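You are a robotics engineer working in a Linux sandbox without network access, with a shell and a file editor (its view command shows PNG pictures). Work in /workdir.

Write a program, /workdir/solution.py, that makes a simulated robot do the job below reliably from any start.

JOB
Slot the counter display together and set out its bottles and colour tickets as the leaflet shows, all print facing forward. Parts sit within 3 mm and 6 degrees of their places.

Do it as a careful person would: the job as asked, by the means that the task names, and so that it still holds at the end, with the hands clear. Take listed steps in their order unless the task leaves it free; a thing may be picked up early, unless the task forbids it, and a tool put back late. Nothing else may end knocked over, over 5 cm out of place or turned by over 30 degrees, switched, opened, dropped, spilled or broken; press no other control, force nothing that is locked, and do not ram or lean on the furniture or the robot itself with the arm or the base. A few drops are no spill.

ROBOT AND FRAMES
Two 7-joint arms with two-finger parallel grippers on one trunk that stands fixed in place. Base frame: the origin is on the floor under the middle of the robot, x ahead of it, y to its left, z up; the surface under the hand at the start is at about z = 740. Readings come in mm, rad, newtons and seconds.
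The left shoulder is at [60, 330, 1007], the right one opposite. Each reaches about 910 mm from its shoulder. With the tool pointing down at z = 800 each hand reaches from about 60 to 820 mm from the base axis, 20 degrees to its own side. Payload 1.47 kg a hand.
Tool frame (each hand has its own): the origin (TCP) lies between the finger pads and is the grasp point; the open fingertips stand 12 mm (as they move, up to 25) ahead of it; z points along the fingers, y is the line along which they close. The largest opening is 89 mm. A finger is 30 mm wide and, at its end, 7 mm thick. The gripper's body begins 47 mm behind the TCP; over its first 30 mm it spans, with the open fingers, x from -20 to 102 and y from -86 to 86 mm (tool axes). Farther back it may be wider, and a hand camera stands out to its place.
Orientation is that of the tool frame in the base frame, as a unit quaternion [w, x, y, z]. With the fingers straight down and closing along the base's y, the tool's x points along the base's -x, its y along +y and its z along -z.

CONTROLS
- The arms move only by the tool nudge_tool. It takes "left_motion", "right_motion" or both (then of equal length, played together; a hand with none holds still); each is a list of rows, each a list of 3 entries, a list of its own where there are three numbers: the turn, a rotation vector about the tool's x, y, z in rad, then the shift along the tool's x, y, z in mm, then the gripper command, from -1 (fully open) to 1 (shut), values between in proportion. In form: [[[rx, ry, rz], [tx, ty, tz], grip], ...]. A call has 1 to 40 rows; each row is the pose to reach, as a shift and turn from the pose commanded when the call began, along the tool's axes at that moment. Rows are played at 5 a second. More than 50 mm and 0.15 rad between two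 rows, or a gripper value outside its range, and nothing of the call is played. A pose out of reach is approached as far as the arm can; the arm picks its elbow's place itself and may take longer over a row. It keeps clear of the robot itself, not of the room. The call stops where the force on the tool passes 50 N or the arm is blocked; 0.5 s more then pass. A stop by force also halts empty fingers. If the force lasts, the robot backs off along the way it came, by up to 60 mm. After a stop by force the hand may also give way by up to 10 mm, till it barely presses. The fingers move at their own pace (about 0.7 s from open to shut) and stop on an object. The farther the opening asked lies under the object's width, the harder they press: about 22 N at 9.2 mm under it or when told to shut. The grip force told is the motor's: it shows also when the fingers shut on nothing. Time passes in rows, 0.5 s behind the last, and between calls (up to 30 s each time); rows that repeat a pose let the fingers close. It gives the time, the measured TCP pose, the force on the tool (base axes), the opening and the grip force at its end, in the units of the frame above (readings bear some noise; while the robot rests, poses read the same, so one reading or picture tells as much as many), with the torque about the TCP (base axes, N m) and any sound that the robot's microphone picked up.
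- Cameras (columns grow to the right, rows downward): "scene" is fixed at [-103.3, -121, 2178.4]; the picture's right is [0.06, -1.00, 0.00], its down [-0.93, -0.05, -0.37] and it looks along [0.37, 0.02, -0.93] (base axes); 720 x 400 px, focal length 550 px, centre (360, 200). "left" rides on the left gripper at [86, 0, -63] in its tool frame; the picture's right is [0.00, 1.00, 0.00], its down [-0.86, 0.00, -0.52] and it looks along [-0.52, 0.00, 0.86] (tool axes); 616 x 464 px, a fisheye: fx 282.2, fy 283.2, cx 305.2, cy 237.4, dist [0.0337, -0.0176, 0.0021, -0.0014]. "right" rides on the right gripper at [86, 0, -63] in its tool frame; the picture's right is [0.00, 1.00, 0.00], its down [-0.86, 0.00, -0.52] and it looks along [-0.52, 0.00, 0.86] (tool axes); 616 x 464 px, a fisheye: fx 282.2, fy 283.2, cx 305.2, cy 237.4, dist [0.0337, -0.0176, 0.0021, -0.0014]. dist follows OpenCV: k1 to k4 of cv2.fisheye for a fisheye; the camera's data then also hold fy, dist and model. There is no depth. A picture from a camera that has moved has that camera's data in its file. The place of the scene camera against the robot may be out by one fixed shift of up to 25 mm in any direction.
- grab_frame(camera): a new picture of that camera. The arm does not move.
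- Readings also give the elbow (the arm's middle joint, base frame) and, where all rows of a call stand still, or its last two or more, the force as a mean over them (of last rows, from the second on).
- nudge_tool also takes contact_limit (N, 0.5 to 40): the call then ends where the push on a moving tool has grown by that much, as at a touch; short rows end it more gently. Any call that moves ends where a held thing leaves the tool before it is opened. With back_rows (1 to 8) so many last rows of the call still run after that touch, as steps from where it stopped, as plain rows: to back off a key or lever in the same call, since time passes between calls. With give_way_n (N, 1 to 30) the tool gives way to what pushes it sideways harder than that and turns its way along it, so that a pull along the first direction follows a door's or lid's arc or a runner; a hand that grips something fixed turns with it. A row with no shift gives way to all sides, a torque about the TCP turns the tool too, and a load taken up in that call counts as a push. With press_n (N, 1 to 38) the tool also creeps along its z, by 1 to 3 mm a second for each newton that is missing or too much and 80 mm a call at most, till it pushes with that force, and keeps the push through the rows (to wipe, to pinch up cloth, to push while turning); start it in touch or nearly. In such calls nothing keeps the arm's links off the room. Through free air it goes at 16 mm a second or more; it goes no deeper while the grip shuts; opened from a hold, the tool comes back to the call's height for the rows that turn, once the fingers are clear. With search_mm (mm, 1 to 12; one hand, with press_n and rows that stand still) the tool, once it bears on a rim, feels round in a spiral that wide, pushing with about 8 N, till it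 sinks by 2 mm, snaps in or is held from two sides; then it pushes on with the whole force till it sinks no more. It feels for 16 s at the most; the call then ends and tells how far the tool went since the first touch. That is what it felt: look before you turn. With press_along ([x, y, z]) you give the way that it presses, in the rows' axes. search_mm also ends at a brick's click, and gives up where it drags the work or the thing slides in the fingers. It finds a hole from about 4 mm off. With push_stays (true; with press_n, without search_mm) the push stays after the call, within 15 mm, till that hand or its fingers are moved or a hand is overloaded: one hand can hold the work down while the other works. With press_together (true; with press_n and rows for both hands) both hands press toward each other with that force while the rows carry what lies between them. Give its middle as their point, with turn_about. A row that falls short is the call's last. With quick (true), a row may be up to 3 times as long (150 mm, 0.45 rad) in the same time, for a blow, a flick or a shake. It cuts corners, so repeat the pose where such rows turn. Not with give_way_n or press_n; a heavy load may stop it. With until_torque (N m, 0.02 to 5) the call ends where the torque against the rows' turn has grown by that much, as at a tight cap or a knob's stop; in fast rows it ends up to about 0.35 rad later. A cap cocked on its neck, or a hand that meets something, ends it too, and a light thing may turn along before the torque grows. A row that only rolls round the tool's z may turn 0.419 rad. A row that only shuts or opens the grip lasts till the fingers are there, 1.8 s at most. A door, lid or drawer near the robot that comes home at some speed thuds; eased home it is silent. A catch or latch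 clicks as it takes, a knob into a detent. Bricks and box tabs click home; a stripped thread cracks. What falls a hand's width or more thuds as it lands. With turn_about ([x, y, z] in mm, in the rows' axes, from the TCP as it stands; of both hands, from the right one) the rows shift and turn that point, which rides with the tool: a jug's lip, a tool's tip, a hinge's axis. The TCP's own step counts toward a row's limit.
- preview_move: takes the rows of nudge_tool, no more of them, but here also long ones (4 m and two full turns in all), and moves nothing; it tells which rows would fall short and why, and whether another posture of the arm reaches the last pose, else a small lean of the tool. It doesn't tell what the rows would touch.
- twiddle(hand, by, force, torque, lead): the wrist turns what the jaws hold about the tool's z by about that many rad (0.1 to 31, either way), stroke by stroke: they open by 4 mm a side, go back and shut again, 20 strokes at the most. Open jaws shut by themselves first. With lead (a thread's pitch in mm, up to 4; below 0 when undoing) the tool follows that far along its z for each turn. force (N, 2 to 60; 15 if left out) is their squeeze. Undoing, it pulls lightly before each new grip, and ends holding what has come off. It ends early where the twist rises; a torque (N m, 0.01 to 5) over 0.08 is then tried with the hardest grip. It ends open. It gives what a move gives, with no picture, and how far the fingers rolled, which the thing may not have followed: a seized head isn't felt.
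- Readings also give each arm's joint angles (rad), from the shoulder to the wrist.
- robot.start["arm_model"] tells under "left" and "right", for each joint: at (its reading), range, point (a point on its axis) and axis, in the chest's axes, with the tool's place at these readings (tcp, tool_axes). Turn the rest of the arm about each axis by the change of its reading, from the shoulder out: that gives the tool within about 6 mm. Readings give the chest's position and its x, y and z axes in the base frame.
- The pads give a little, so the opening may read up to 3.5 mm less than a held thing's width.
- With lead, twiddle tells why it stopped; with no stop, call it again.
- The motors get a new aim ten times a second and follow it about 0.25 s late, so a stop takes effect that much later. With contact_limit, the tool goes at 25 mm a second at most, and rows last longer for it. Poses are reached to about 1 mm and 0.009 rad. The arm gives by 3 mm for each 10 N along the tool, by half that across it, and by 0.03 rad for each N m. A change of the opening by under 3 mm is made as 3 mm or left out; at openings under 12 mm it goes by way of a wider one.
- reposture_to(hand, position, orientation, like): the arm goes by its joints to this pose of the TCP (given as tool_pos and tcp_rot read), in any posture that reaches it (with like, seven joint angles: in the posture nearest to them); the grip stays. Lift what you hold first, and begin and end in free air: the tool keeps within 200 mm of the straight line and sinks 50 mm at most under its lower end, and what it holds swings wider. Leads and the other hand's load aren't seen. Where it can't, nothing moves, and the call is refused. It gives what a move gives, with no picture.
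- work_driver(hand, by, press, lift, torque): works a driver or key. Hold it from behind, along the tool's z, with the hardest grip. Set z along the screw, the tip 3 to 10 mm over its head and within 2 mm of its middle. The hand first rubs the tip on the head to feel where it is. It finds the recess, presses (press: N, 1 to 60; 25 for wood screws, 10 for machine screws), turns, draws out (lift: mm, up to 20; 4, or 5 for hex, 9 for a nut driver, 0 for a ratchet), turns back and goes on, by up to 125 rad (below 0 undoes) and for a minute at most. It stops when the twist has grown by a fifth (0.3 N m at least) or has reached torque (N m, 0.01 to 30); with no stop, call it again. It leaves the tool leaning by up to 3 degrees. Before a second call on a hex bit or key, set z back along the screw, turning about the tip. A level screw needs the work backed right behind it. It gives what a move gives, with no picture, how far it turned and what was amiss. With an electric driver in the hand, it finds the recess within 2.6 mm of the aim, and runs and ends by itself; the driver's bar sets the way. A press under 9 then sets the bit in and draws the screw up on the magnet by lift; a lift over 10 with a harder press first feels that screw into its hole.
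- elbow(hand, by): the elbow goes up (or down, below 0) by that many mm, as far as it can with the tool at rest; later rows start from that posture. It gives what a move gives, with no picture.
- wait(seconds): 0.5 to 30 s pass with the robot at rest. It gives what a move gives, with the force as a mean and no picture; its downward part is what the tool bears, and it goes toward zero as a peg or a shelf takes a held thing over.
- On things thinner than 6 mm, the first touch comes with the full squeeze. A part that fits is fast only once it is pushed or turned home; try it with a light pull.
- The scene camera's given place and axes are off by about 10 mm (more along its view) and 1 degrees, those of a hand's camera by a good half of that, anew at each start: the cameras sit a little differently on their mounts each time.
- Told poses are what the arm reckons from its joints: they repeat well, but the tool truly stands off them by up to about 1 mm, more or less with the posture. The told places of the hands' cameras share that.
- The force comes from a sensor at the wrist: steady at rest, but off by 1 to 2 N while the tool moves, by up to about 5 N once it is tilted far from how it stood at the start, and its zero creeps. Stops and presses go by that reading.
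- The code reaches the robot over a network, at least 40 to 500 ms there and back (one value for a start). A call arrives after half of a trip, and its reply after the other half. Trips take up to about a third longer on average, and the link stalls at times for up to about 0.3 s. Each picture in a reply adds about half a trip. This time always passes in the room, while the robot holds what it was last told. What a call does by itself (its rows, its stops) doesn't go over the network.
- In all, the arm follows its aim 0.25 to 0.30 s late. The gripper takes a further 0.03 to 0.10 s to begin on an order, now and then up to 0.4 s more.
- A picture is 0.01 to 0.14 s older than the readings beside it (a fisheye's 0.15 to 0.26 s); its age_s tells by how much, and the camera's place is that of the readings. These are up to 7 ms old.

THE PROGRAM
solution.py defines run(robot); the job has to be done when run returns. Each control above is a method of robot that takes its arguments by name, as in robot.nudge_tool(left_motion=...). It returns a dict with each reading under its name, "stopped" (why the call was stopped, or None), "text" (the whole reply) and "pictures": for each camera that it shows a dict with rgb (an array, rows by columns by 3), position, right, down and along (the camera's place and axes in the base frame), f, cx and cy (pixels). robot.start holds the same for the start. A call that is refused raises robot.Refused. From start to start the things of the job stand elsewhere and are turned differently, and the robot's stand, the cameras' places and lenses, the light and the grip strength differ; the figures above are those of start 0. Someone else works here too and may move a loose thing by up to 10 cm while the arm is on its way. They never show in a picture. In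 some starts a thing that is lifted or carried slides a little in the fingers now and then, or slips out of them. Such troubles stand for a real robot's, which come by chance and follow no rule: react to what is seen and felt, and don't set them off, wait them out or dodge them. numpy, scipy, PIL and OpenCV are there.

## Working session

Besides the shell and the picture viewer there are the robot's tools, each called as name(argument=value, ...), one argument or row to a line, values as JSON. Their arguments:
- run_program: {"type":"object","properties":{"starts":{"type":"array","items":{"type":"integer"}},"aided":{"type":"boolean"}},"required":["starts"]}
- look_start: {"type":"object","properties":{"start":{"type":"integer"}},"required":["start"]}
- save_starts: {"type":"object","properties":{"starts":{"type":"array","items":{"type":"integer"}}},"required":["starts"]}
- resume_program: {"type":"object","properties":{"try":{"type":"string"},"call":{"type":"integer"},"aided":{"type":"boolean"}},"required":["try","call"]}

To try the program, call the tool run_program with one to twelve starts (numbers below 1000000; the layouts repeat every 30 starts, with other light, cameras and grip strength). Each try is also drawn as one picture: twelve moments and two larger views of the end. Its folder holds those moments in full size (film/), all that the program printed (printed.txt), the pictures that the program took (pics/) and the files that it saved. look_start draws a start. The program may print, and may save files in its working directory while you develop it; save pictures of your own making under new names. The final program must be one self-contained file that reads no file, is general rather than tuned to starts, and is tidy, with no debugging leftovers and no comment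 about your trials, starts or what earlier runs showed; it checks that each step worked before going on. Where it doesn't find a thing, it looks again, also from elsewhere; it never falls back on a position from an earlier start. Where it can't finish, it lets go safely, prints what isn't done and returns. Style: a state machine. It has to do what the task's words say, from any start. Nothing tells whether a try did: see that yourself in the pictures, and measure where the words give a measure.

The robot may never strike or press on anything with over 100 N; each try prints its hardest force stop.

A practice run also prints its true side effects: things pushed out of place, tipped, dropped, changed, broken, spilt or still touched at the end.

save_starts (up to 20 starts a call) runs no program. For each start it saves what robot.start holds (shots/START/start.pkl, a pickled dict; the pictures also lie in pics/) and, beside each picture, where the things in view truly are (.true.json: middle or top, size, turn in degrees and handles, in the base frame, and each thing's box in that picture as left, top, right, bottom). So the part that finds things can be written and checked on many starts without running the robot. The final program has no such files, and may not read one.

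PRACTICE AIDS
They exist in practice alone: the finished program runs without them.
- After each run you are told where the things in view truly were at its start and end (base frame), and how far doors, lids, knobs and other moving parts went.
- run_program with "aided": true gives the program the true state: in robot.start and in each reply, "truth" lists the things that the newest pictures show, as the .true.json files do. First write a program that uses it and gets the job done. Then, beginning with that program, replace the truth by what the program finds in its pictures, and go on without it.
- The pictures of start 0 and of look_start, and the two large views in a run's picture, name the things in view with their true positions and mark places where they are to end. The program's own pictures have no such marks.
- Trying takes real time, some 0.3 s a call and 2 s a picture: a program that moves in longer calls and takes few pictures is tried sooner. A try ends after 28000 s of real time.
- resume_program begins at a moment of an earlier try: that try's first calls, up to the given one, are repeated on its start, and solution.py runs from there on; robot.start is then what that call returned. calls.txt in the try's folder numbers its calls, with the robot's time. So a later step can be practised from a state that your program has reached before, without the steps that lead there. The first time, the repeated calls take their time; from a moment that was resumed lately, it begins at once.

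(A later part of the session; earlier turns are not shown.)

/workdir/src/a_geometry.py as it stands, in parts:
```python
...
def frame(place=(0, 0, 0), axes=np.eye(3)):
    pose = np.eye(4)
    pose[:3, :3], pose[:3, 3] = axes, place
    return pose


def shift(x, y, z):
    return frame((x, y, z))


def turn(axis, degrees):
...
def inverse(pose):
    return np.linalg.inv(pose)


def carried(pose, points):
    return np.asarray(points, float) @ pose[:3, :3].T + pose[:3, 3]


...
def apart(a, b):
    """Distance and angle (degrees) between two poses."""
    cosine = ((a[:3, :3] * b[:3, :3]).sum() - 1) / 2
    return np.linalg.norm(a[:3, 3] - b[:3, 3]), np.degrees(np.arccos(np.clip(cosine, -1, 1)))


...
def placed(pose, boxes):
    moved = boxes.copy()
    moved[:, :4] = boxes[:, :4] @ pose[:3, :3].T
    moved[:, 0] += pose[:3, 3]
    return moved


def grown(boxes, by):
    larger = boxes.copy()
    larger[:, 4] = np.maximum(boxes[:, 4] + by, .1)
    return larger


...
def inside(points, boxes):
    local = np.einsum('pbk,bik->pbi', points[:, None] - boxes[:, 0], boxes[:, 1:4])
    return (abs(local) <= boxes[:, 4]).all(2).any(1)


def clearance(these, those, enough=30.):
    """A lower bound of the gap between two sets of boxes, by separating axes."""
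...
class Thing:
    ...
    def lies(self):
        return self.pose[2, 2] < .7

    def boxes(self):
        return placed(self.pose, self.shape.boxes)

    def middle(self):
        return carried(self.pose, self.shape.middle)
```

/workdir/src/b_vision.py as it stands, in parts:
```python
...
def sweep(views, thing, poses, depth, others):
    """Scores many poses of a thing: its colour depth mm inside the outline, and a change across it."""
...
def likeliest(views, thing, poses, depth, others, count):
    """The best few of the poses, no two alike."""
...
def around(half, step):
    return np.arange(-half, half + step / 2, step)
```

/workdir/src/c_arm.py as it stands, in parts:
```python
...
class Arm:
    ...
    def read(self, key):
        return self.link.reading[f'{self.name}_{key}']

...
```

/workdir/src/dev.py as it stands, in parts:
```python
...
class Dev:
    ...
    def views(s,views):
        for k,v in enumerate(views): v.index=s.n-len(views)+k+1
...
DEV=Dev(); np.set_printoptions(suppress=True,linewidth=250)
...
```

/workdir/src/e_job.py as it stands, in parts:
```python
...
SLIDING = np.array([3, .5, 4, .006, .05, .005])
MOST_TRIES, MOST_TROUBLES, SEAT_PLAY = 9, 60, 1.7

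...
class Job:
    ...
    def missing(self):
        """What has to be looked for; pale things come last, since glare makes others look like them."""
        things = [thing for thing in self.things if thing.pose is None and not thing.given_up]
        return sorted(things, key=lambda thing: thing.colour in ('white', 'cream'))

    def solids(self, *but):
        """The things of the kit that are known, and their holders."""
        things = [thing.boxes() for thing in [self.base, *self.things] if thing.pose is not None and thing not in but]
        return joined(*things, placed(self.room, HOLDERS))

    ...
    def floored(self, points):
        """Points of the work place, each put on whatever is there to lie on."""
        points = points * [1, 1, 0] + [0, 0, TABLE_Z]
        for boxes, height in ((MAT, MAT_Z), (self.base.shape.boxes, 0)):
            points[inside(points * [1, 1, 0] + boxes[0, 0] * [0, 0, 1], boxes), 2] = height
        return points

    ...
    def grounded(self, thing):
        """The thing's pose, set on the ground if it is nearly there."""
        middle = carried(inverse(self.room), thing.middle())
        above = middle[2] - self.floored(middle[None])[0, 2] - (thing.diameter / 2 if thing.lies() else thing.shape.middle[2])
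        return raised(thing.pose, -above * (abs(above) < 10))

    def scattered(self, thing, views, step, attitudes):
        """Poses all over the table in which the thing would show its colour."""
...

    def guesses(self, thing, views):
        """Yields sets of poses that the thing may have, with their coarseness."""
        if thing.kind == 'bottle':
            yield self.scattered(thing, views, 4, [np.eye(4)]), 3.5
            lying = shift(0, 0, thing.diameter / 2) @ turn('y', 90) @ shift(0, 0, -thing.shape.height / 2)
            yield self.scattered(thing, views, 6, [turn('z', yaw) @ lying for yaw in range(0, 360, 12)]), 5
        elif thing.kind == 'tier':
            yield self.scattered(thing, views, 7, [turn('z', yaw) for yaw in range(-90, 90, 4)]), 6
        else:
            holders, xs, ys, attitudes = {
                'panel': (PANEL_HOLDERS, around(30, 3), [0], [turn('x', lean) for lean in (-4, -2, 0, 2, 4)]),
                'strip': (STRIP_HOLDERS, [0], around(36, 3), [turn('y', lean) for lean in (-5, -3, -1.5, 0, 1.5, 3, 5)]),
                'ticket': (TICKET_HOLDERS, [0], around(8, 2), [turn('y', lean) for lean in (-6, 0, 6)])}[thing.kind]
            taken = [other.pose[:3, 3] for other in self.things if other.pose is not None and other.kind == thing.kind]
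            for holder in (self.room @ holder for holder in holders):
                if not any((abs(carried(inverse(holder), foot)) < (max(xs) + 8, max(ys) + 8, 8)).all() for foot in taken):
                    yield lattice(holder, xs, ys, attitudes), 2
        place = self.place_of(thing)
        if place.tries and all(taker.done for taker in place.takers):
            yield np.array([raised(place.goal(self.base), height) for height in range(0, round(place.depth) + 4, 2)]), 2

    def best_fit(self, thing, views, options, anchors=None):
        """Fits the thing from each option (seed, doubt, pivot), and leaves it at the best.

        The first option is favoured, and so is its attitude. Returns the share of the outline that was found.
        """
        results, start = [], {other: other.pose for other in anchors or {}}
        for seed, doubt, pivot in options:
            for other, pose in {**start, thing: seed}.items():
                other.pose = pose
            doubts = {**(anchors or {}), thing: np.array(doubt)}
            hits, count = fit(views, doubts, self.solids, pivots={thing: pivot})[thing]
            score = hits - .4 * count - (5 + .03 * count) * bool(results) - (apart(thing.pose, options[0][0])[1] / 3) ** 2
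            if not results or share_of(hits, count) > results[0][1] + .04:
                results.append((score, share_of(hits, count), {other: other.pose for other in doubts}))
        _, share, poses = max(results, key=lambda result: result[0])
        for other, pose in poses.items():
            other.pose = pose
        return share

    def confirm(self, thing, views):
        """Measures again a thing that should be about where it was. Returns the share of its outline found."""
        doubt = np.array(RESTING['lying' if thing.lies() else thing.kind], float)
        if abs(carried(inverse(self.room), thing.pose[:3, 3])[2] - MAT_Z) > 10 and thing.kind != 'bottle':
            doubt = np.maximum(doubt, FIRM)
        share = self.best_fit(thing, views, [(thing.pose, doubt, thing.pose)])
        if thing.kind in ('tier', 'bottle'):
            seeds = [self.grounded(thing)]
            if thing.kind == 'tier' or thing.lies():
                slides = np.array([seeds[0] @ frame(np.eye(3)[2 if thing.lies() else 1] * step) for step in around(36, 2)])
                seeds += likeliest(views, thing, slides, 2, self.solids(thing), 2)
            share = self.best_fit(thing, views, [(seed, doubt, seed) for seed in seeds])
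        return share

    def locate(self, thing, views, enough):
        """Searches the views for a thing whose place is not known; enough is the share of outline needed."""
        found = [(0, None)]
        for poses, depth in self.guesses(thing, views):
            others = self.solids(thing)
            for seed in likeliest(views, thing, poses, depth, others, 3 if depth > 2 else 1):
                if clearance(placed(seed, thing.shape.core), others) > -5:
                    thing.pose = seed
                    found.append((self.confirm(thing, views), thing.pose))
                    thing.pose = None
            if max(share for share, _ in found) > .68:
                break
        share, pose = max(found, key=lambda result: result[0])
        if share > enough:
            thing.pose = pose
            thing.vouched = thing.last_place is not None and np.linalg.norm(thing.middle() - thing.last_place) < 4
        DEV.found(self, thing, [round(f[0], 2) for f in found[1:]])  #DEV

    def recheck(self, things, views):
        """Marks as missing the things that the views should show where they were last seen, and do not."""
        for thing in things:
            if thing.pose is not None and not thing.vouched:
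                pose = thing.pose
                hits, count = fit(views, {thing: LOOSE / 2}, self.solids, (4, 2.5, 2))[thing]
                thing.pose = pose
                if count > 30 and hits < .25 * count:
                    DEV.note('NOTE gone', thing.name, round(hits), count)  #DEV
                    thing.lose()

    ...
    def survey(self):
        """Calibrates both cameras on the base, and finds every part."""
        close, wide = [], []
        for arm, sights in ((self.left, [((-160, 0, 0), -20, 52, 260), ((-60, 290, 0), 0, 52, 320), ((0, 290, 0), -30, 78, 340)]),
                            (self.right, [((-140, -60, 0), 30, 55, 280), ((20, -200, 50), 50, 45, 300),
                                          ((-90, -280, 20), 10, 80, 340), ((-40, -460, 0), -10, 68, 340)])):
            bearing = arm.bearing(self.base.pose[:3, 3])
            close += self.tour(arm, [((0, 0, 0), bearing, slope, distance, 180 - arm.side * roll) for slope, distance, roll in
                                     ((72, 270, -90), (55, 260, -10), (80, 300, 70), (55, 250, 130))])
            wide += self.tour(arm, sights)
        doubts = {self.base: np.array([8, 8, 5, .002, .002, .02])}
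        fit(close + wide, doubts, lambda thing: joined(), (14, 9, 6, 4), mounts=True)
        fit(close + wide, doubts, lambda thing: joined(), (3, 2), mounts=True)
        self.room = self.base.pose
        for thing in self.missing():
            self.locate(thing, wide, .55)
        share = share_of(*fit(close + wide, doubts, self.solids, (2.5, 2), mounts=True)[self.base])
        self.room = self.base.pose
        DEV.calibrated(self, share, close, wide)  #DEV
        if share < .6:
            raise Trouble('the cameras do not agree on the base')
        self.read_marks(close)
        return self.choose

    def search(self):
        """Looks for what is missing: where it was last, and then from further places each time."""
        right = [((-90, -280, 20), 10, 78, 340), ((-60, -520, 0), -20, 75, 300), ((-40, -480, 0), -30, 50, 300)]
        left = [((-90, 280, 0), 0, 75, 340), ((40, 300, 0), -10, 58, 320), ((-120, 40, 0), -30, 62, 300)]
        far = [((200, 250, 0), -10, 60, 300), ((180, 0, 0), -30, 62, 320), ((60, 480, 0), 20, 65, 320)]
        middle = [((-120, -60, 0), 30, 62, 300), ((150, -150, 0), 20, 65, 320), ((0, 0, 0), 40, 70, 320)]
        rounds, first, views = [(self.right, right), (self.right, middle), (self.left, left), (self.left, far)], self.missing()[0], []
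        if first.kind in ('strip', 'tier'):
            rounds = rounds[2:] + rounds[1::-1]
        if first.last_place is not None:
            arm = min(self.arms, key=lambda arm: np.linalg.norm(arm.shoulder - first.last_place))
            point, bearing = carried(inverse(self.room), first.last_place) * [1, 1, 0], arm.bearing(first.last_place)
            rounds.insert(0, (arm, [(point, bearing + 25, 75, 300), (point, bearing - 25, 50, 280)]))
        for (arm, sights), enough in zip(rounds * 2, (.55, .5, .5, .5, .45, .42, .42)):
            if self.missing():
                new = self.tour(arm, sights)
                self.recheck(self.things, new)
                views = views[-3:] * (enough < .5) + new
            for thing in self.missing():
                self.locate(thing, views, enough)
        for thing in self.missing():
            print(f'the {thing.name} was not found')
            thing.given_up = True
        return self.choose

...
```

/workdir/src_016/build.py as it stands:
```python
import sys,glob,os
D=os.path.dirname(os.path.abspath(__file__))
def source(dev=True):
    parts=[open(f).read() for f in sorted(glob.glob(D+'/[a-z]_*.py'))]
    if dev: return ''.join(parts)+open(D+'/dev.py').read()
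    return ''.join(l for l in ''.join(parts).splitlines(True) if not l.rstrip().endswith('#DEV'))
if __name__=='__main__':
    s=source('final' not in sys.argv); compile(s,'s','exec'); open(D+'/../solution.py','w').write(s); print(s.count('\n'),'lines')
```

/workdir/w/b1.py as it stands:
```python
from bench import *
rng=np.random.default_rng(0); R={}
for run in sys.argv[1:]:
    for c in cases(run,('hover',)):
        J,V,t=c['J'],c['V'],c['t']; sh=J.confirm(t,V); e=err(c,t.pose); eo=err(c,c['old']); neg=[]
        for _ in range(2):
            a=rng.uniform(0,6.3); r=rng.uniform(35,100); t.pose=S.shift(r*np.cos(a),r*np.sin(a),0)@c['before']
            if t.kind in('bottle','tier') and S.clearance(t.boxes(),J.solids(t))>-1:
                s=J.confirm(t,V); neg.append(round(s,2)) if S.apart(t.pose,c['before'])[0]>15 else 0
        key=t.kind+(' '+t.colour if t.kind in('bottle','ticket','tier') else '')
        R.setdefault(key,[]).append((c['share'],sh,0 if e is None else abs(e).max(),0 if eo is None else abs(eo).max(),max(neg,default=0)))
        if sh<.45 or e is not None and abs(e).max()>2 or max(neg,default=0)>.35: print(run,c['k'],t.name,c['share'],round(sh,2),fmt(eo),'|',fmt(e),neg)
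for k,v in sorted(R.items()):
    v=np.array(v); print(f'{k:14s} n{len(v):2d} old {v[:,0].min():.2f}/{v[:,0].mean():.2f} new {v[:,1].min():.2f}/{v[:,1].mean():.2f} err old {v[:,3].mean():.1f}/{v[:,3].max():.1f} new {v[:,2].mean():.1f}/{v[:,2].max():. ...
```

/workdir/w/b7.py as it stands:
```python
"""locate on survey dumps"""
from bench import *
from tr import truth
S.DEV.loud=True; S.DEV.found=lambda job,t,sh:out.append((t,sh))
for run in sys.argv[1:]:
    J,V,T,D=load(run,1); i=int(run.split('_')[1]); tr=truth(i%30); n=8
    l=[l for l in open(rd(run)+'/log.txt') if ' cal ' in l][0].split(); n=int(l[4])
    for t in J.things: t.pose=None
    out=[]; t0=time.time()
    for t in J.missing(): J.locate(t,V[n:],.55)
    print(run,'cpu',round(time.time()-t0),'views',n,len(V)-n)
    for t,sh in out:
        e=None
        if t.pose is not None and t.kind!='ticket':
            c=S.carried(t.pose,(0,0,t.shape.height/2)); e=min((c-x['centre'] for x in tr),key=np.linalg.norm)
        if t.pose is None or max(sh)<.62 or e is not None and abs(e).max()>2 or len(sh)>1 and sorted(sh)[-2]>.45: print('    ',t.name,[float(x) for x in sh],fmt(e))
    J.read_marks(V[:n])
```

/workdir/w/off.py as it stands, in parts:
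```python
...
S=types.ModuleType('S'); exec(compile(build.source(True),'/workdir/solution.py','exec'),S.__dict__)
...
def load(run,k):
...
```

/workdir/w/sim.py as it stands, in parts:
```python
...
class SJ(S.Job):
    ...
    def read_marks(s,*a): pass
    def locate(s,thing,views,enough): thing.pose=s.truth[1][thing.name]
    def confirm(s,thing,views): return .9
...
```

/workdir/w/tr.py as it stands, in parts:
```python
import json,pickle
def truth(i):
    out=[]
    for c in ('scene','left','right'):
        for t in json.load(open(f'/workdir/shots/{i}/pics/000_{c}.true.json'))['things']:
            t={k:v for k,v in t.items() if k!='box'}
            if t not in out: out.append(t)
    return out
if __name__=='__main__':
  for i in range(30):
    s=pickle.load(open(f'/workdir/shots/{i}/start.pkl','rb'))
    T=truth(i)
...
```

```bash
cd /workdir; python - <<'P'
p='src/e_job.py'; s=open(p).read()
s=s.replace("points[inside(points * [1, 1, 0] + boxes[0, 0] * [0, 0, 1], boxes), 2] = height","points[inside(points * [1, 1, 0] + boxes[0, 0] * [0, 0, 1], grown(boxes, 12)), 2] = height")
open(p,'w').write(s)
P
cd w; export OMP_NUM_THREADS=1; cat > b10.py <<'E'
from bench import *
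from tr import truth
S.DEV.found=lambda *a:None; imgs=[]
run,name=sys.argv[1].split(':'); J,V,T,D=load(run,1); V=V[8:]; t=J.by[name.replace('_',' ')]; tr=truth(int(run.split('_')[1])%30)
for o in J.things: o.pose=None
for o in J.missing():
    if o is not t: J.locate(o,V,.55)
x=[x for x in tr if x['tilt']>45][0]; print('true',S.carried(S.inverse(J.room),x['centre']).round(1),x['yaw'])
for poses,depth in J.guesses(t,V):
    if depth<5: continue
    t0=time.time(); o=J.solids(t); L=S.likeliest(V,t,poses,depth,o,14); print(len(poses),round(time.time()-t0))
    for p in L:
        sc=S.sweep(V,t,np.array(L),depth,o)[[k for k,q in enumerate(L) if q is p][0]]; t.pose=p; m=S.carried(S.inverse(J.room),t.middle()).round(); cl=S.clearance(S.placed(p,t.shape.core),o)
        print(m,p[:3,2].round(1),round(sc,2),round(cl),round(J.confirm(t,V),2),S.carried(S.inverse(J.room),t.middle()).round()); t.pose=None
E
python b10.py 016_1:tall_black_bottle > /tmp/b1 2>&1 & python b10.py 016_8:small_white_bottle > /tmp/b2 2>&1; wait; cat /tmp/b1 /tmp/b2
```

```text
true [ -97.  -506.4   -8.1] 172.0
10500 6
[ -96. -513.   -7.] [ 0.1  1.  -0. ] 0.47 30 0.51 [ -97. -512.   -8.]
[ -94. -503.   -8.] [-0.1 -1.   0. ] 0.44 30 0.69 [ -96. -503.   -9.]
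[ 118. -434.    1.] [-0.7  0.7  0. ] 0.37 -26 0.47 [ 135. -446.   -2.]
[-102. -543.   -7.] [ 0.1  1.  -0. ] 0.37 30 0.39 [-101. -541.   -8.]
[ -96. -489.   -7.] [ 0.1  1.  -0. ] 0.35 17 0.5 [ -97. -512.   -8.]
[ -94. -479.   -8.] [-0.1 -1.   0. ] 0.35 14 0.71 [ -96. -502.   -8.]
[ 143. -439.   -7.] [-0.8  0.6  0. ] 0.35 -20 0.46 [ 137. -444.   -6.]
[ -94. -567.   -7.] [-0.1  1.  -0. ] 0.33 30 0.35 [-102. -565.   -8.]
[-100. -527.   -8.] [-0.1 -1.   0. ] 0.34 30 0.71 [ -96. -503.   -8.]
[ -94. -455.   -8.] [-0.1 -1.   0. ] 0.32 -1 0.27 [ -89. -449.   -2.]
[  44. -380.    0.] [ 0.9 -0.4 -0. ] 0.31 -23 0.2 [  50. -387.    0.]
[ 126. -414.    0.] [-0.9  0.4  0. ] 0.29 -25 0.35 [ 145. -429.   -3.]
[ 150. -419.   -8.] [-1.   0.2  0. ] 0.29 -20 0.18 [ 152. -422.   -8.]
[-115. -500.   -7.] [ 0.5  0.9 -0. ] 0.27 30 0.25 [-113. -505.   -8.]
true [ -34.4 -493.4  -10.5] 0.0
343830 187
[-83. 227.  -2.] [ 0.1 -1.   0. ] 0.46 -8 0.43 [-82. 225.  -5.]
[-83. 221.  -2.] [ 0.1  1.  -0. ] 0.45 -8 0.44 [-85. 220.  -3.]
[ -35. -493.  -10.] [-0.1  1.  -0. ] 0.4 30 0.56 [ -36. -495.   -9.]
[-89. 281.  -2.] [-0.1 -1.   0. ] 0.38 -8 0.32 [-90. 285.  -4.]
[-89. 245.  -2.] [-0.1  1.  -0. ] 0.39 -8 0.34 [-90. 245.  -4.]
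[ -35. -487.  -10.] [-0.1 -1.   0. ] 0.39 30 0.79 [ -36. -490.  -11.]
[-89. 167.  -2.] [ 0.1 -1.   0. ] 0.4 -11 0.31 [-85. 168.  -5.]
[ 121. -343.   -2.] [ 0.1 -1.   0. ] 0.41 -13 0.4 [ 124. -345.   -3.]
[-89. 287.  -2.] [-0.1  1.  -0. ] 0.37 -8 0.31 [-90. 291.  -4.]
[-89. 317.  -2.] [-0.1 -1.   0. ] 0.36 -8 0.4 [-93. 314.  -1.]
[-83. 257.  -2.] [ 0.1 -1.   0. ] 0.41 -8 0.42 [-85. 263.  -2.]
[-83. 203.  -2.] [ 0.1 -1.   0. ] 0.4 -8 0.41 [-87. 236.  -2.]
[ -80. -454.  -10.] [ 1. -0. -0.] 0.38 30 0.43 [ -81. -453.  -10.]
[-84. 347.  -2.] [ 0.3  1.  -0. ] 0.38 -8 0.53 [-84. 348.  -5.]
```

```bash
cd /workdir; python - <<'P'
p='src/e_job.py'; s=open(p).read()
def rep(a,b):
    global s
    assert s.count(a)==1,(a,s.count(a)); s=s.replace(a,b)
rep('''    def guesses(self, thing, views):
        """Yields sets of poses that the thing may have, with their coarseness."""
        if thing.kind == 'bottle':
            yield self.scattered(thing, views, 4, [np.eye(4)]), 3.5
            lying = shift(0, 0, thing.diameter / 2) @ turn('y', 90) @ shift(0, 0, -thing.shape.height / 2)
            yield self.scattered(thing, views, 6, [turn('z', yaw) @ lying for yaw in range(0, 360, 12)]), 5
''','''    def guesses(self, thing, views, fallen):
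        """Yields sets of poses that the thing may have, with their coarseness; fallen adds the lying ones."""
        if thing.kind == 'bottle':
            yield self.scattered(thing, views, 4, [np.eye(4)]), 3.5
            if fallen:
                lying = shift(0, 0, thing.diameter / 2) @ turn('y', 90) @ shift(0, 0, -thing.shape.height / 2)
                yield self.scattered(thing, views, 6, [turn('z', yaw) @ lying for yaw in range(0, 180, 12)]), 5
''')
rep("(apart(thing.pose, options[0][0])[1] / 3) ** 2","(twist / 3) ** 2")
rep("            score = hits - .4 * count","            twist = 90 - abs(90 - apart(thing.pose, options[0][0])[1])\n            score = hits - .4 * count")
old=s[s.index("        if thing.kind in ('tier', 'bottle'):\n            seeds"):s.index("    def recheck(")]
new='''        if thing.kind in ('tier', 'bottle'):
            seeds = [self.grounded(thing)]
            if thing.kind == 'tier' or thing.lies():
                length, middle = np.eye(3)[2 if thing.lies() else 1], frame(thing.middle())
                for spin in (0, 180) if thing.lies() else (0,):
                    slides = [middle @ turn('z', spin) @ inverse(middle) @ seeds[0] @ frame(length * step) for step in around(36, 2)]
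                    seeds += likeliest(views, thing, np.array(slides), 2, self.solids(thing), 2)
            share = self.best_fit(thing, views, [(seed, doubt, seed) for seed in seeds])
        return share

    def locate(self, thing, views, enough, fallen):
        """Searches the views for a thing whose place is not known; enough is the share of outline needed."""
        found, others = [(0, None)], self.solids(thing)
        for poses, depth in self.guesses(thing, views, fallen):
            seeds = likeliest(views, thing, poses, depth, others, 20 if depth > 2 else 1)
            for seed in [seed for seed in seeds if clearance(placed(seed, thing.shape.core), others) > -5][:4]:
                if max(share for share, _ in found) < .78:
                    thing.pose = seed
                    found.append((self.confirm(thing, views), thing.pose))
                    thing.pose = None
            if max(share for share, _ in found) > PLAIN:
                break
        share, pose = max(found, key=lambda result: result[0])
        if share > enough:
            thing.pose = pose
            thing.vouched = thing.last_place is not None and np.linalg.norm(thing.middle() - thing.last_place) < 4
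        DEV.found(self, thing, [round(f[0], 2) for f in found[1:]]) if fallen or share > enough else 0  #DEV

    def locate_missing(self, views, enough):
        """Takes first what is plainly there, so that it cannot be mistaken for the rest."""
        for thing in self.missing():
            self.locate(thing, views, PLAIN, False)
        for thing in self.missing():
            self.locate(thing, views, enough, True)

'''
s=s.replace(old,new)
rep("""        for thing in self.missing():
            self.locate(thing, wide, .55)
""","""        self.locate_missing(wide, .55)
""")
rep("""                views = views[-3:] * (enough < .5) + new
            for thing in self.missing():
                self.locate(thing, views, enough)
""","""                views = views[-3:] * (enough < .5) + new
                self.locate_missing(views, enough)
""")
rep("MOST_TRIES, MOST_TROUBLES, SEAT_PLAY = 9, 60, 1.7","MOST_TRIES, MOST_TROUBLES, SEAT_PLAY, PLAIN = 9, 60, 1.7, .68")
open(p,'w').write(s)
P
cd w; export OMP_NUM_THREADS=1; sed -i 's/    for t in J.missing(): J.locate(t,V\[n:\],.55)/    J.locate_missing(V[n:],.55)/; s/ or len(sh)>1 and sorted(sh)\[-2\]>.45//; s/^    J.read_marks.*//' b7.py; sed -i 's/def locate(s,thing,views,enough)/def locate(s,thing,views,enough,fallen)/' sim.py;  (python b7.py 016_1 016_3 016_0; python b1.py 016_1 | grep black) > /tmp/b1 2>&1 & (python b7.py 016_8 016_6 016_7) > /tmp/b2 2>&1; wait; cat /tmp/b1 /tmp/b2 | cut -c1-260; cd ..; python src/build.py
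```

```text
016_1 cpu 102 views 8 7
016_3 cpu 74 views 8 7
     tall black bottle [0.83]  2.2  0.3 -0.3
016_0 cpu 60 views 8 7
016_1 46 tall black bottle 0.31 0.58 -0.7 -1.9 -1.3 | -0.6 -0.6 -0.1 [np.float64(0.02), np.float64(0.37)]
016_1 47 tall black bottle 0.31 0.54  0.4  3.4 -1.0 | -0.1  3.4  0.1 [np.float64(0.03), np.float64(0.22)]
016_1 50 tall black bottle 0.25 0.45 -0.9 -1.4 -0.1 | -1.7 -4.2  1.8 [np.float64(0.05), np.float64(0.03)]
016_1 51 tall black bottle 0.33 0.58 -1.5 -3.2 -0.4 | -1.5 -3.3  0.0 [np.float64(0.2)]
bottle black   n 6 old 0.25/0.30 new 0.45/0.56 err old 1.9/3.4 new 2.2/4.2 neg 0.37
016_8 cpu 159 views 8 7
016_6 cpu 92 views 8 7
016_7 cpu 72 views 8 7
1824 lines
```

```bash
cd /workdir; cp -r src src_017
```

```text
(no output)
```

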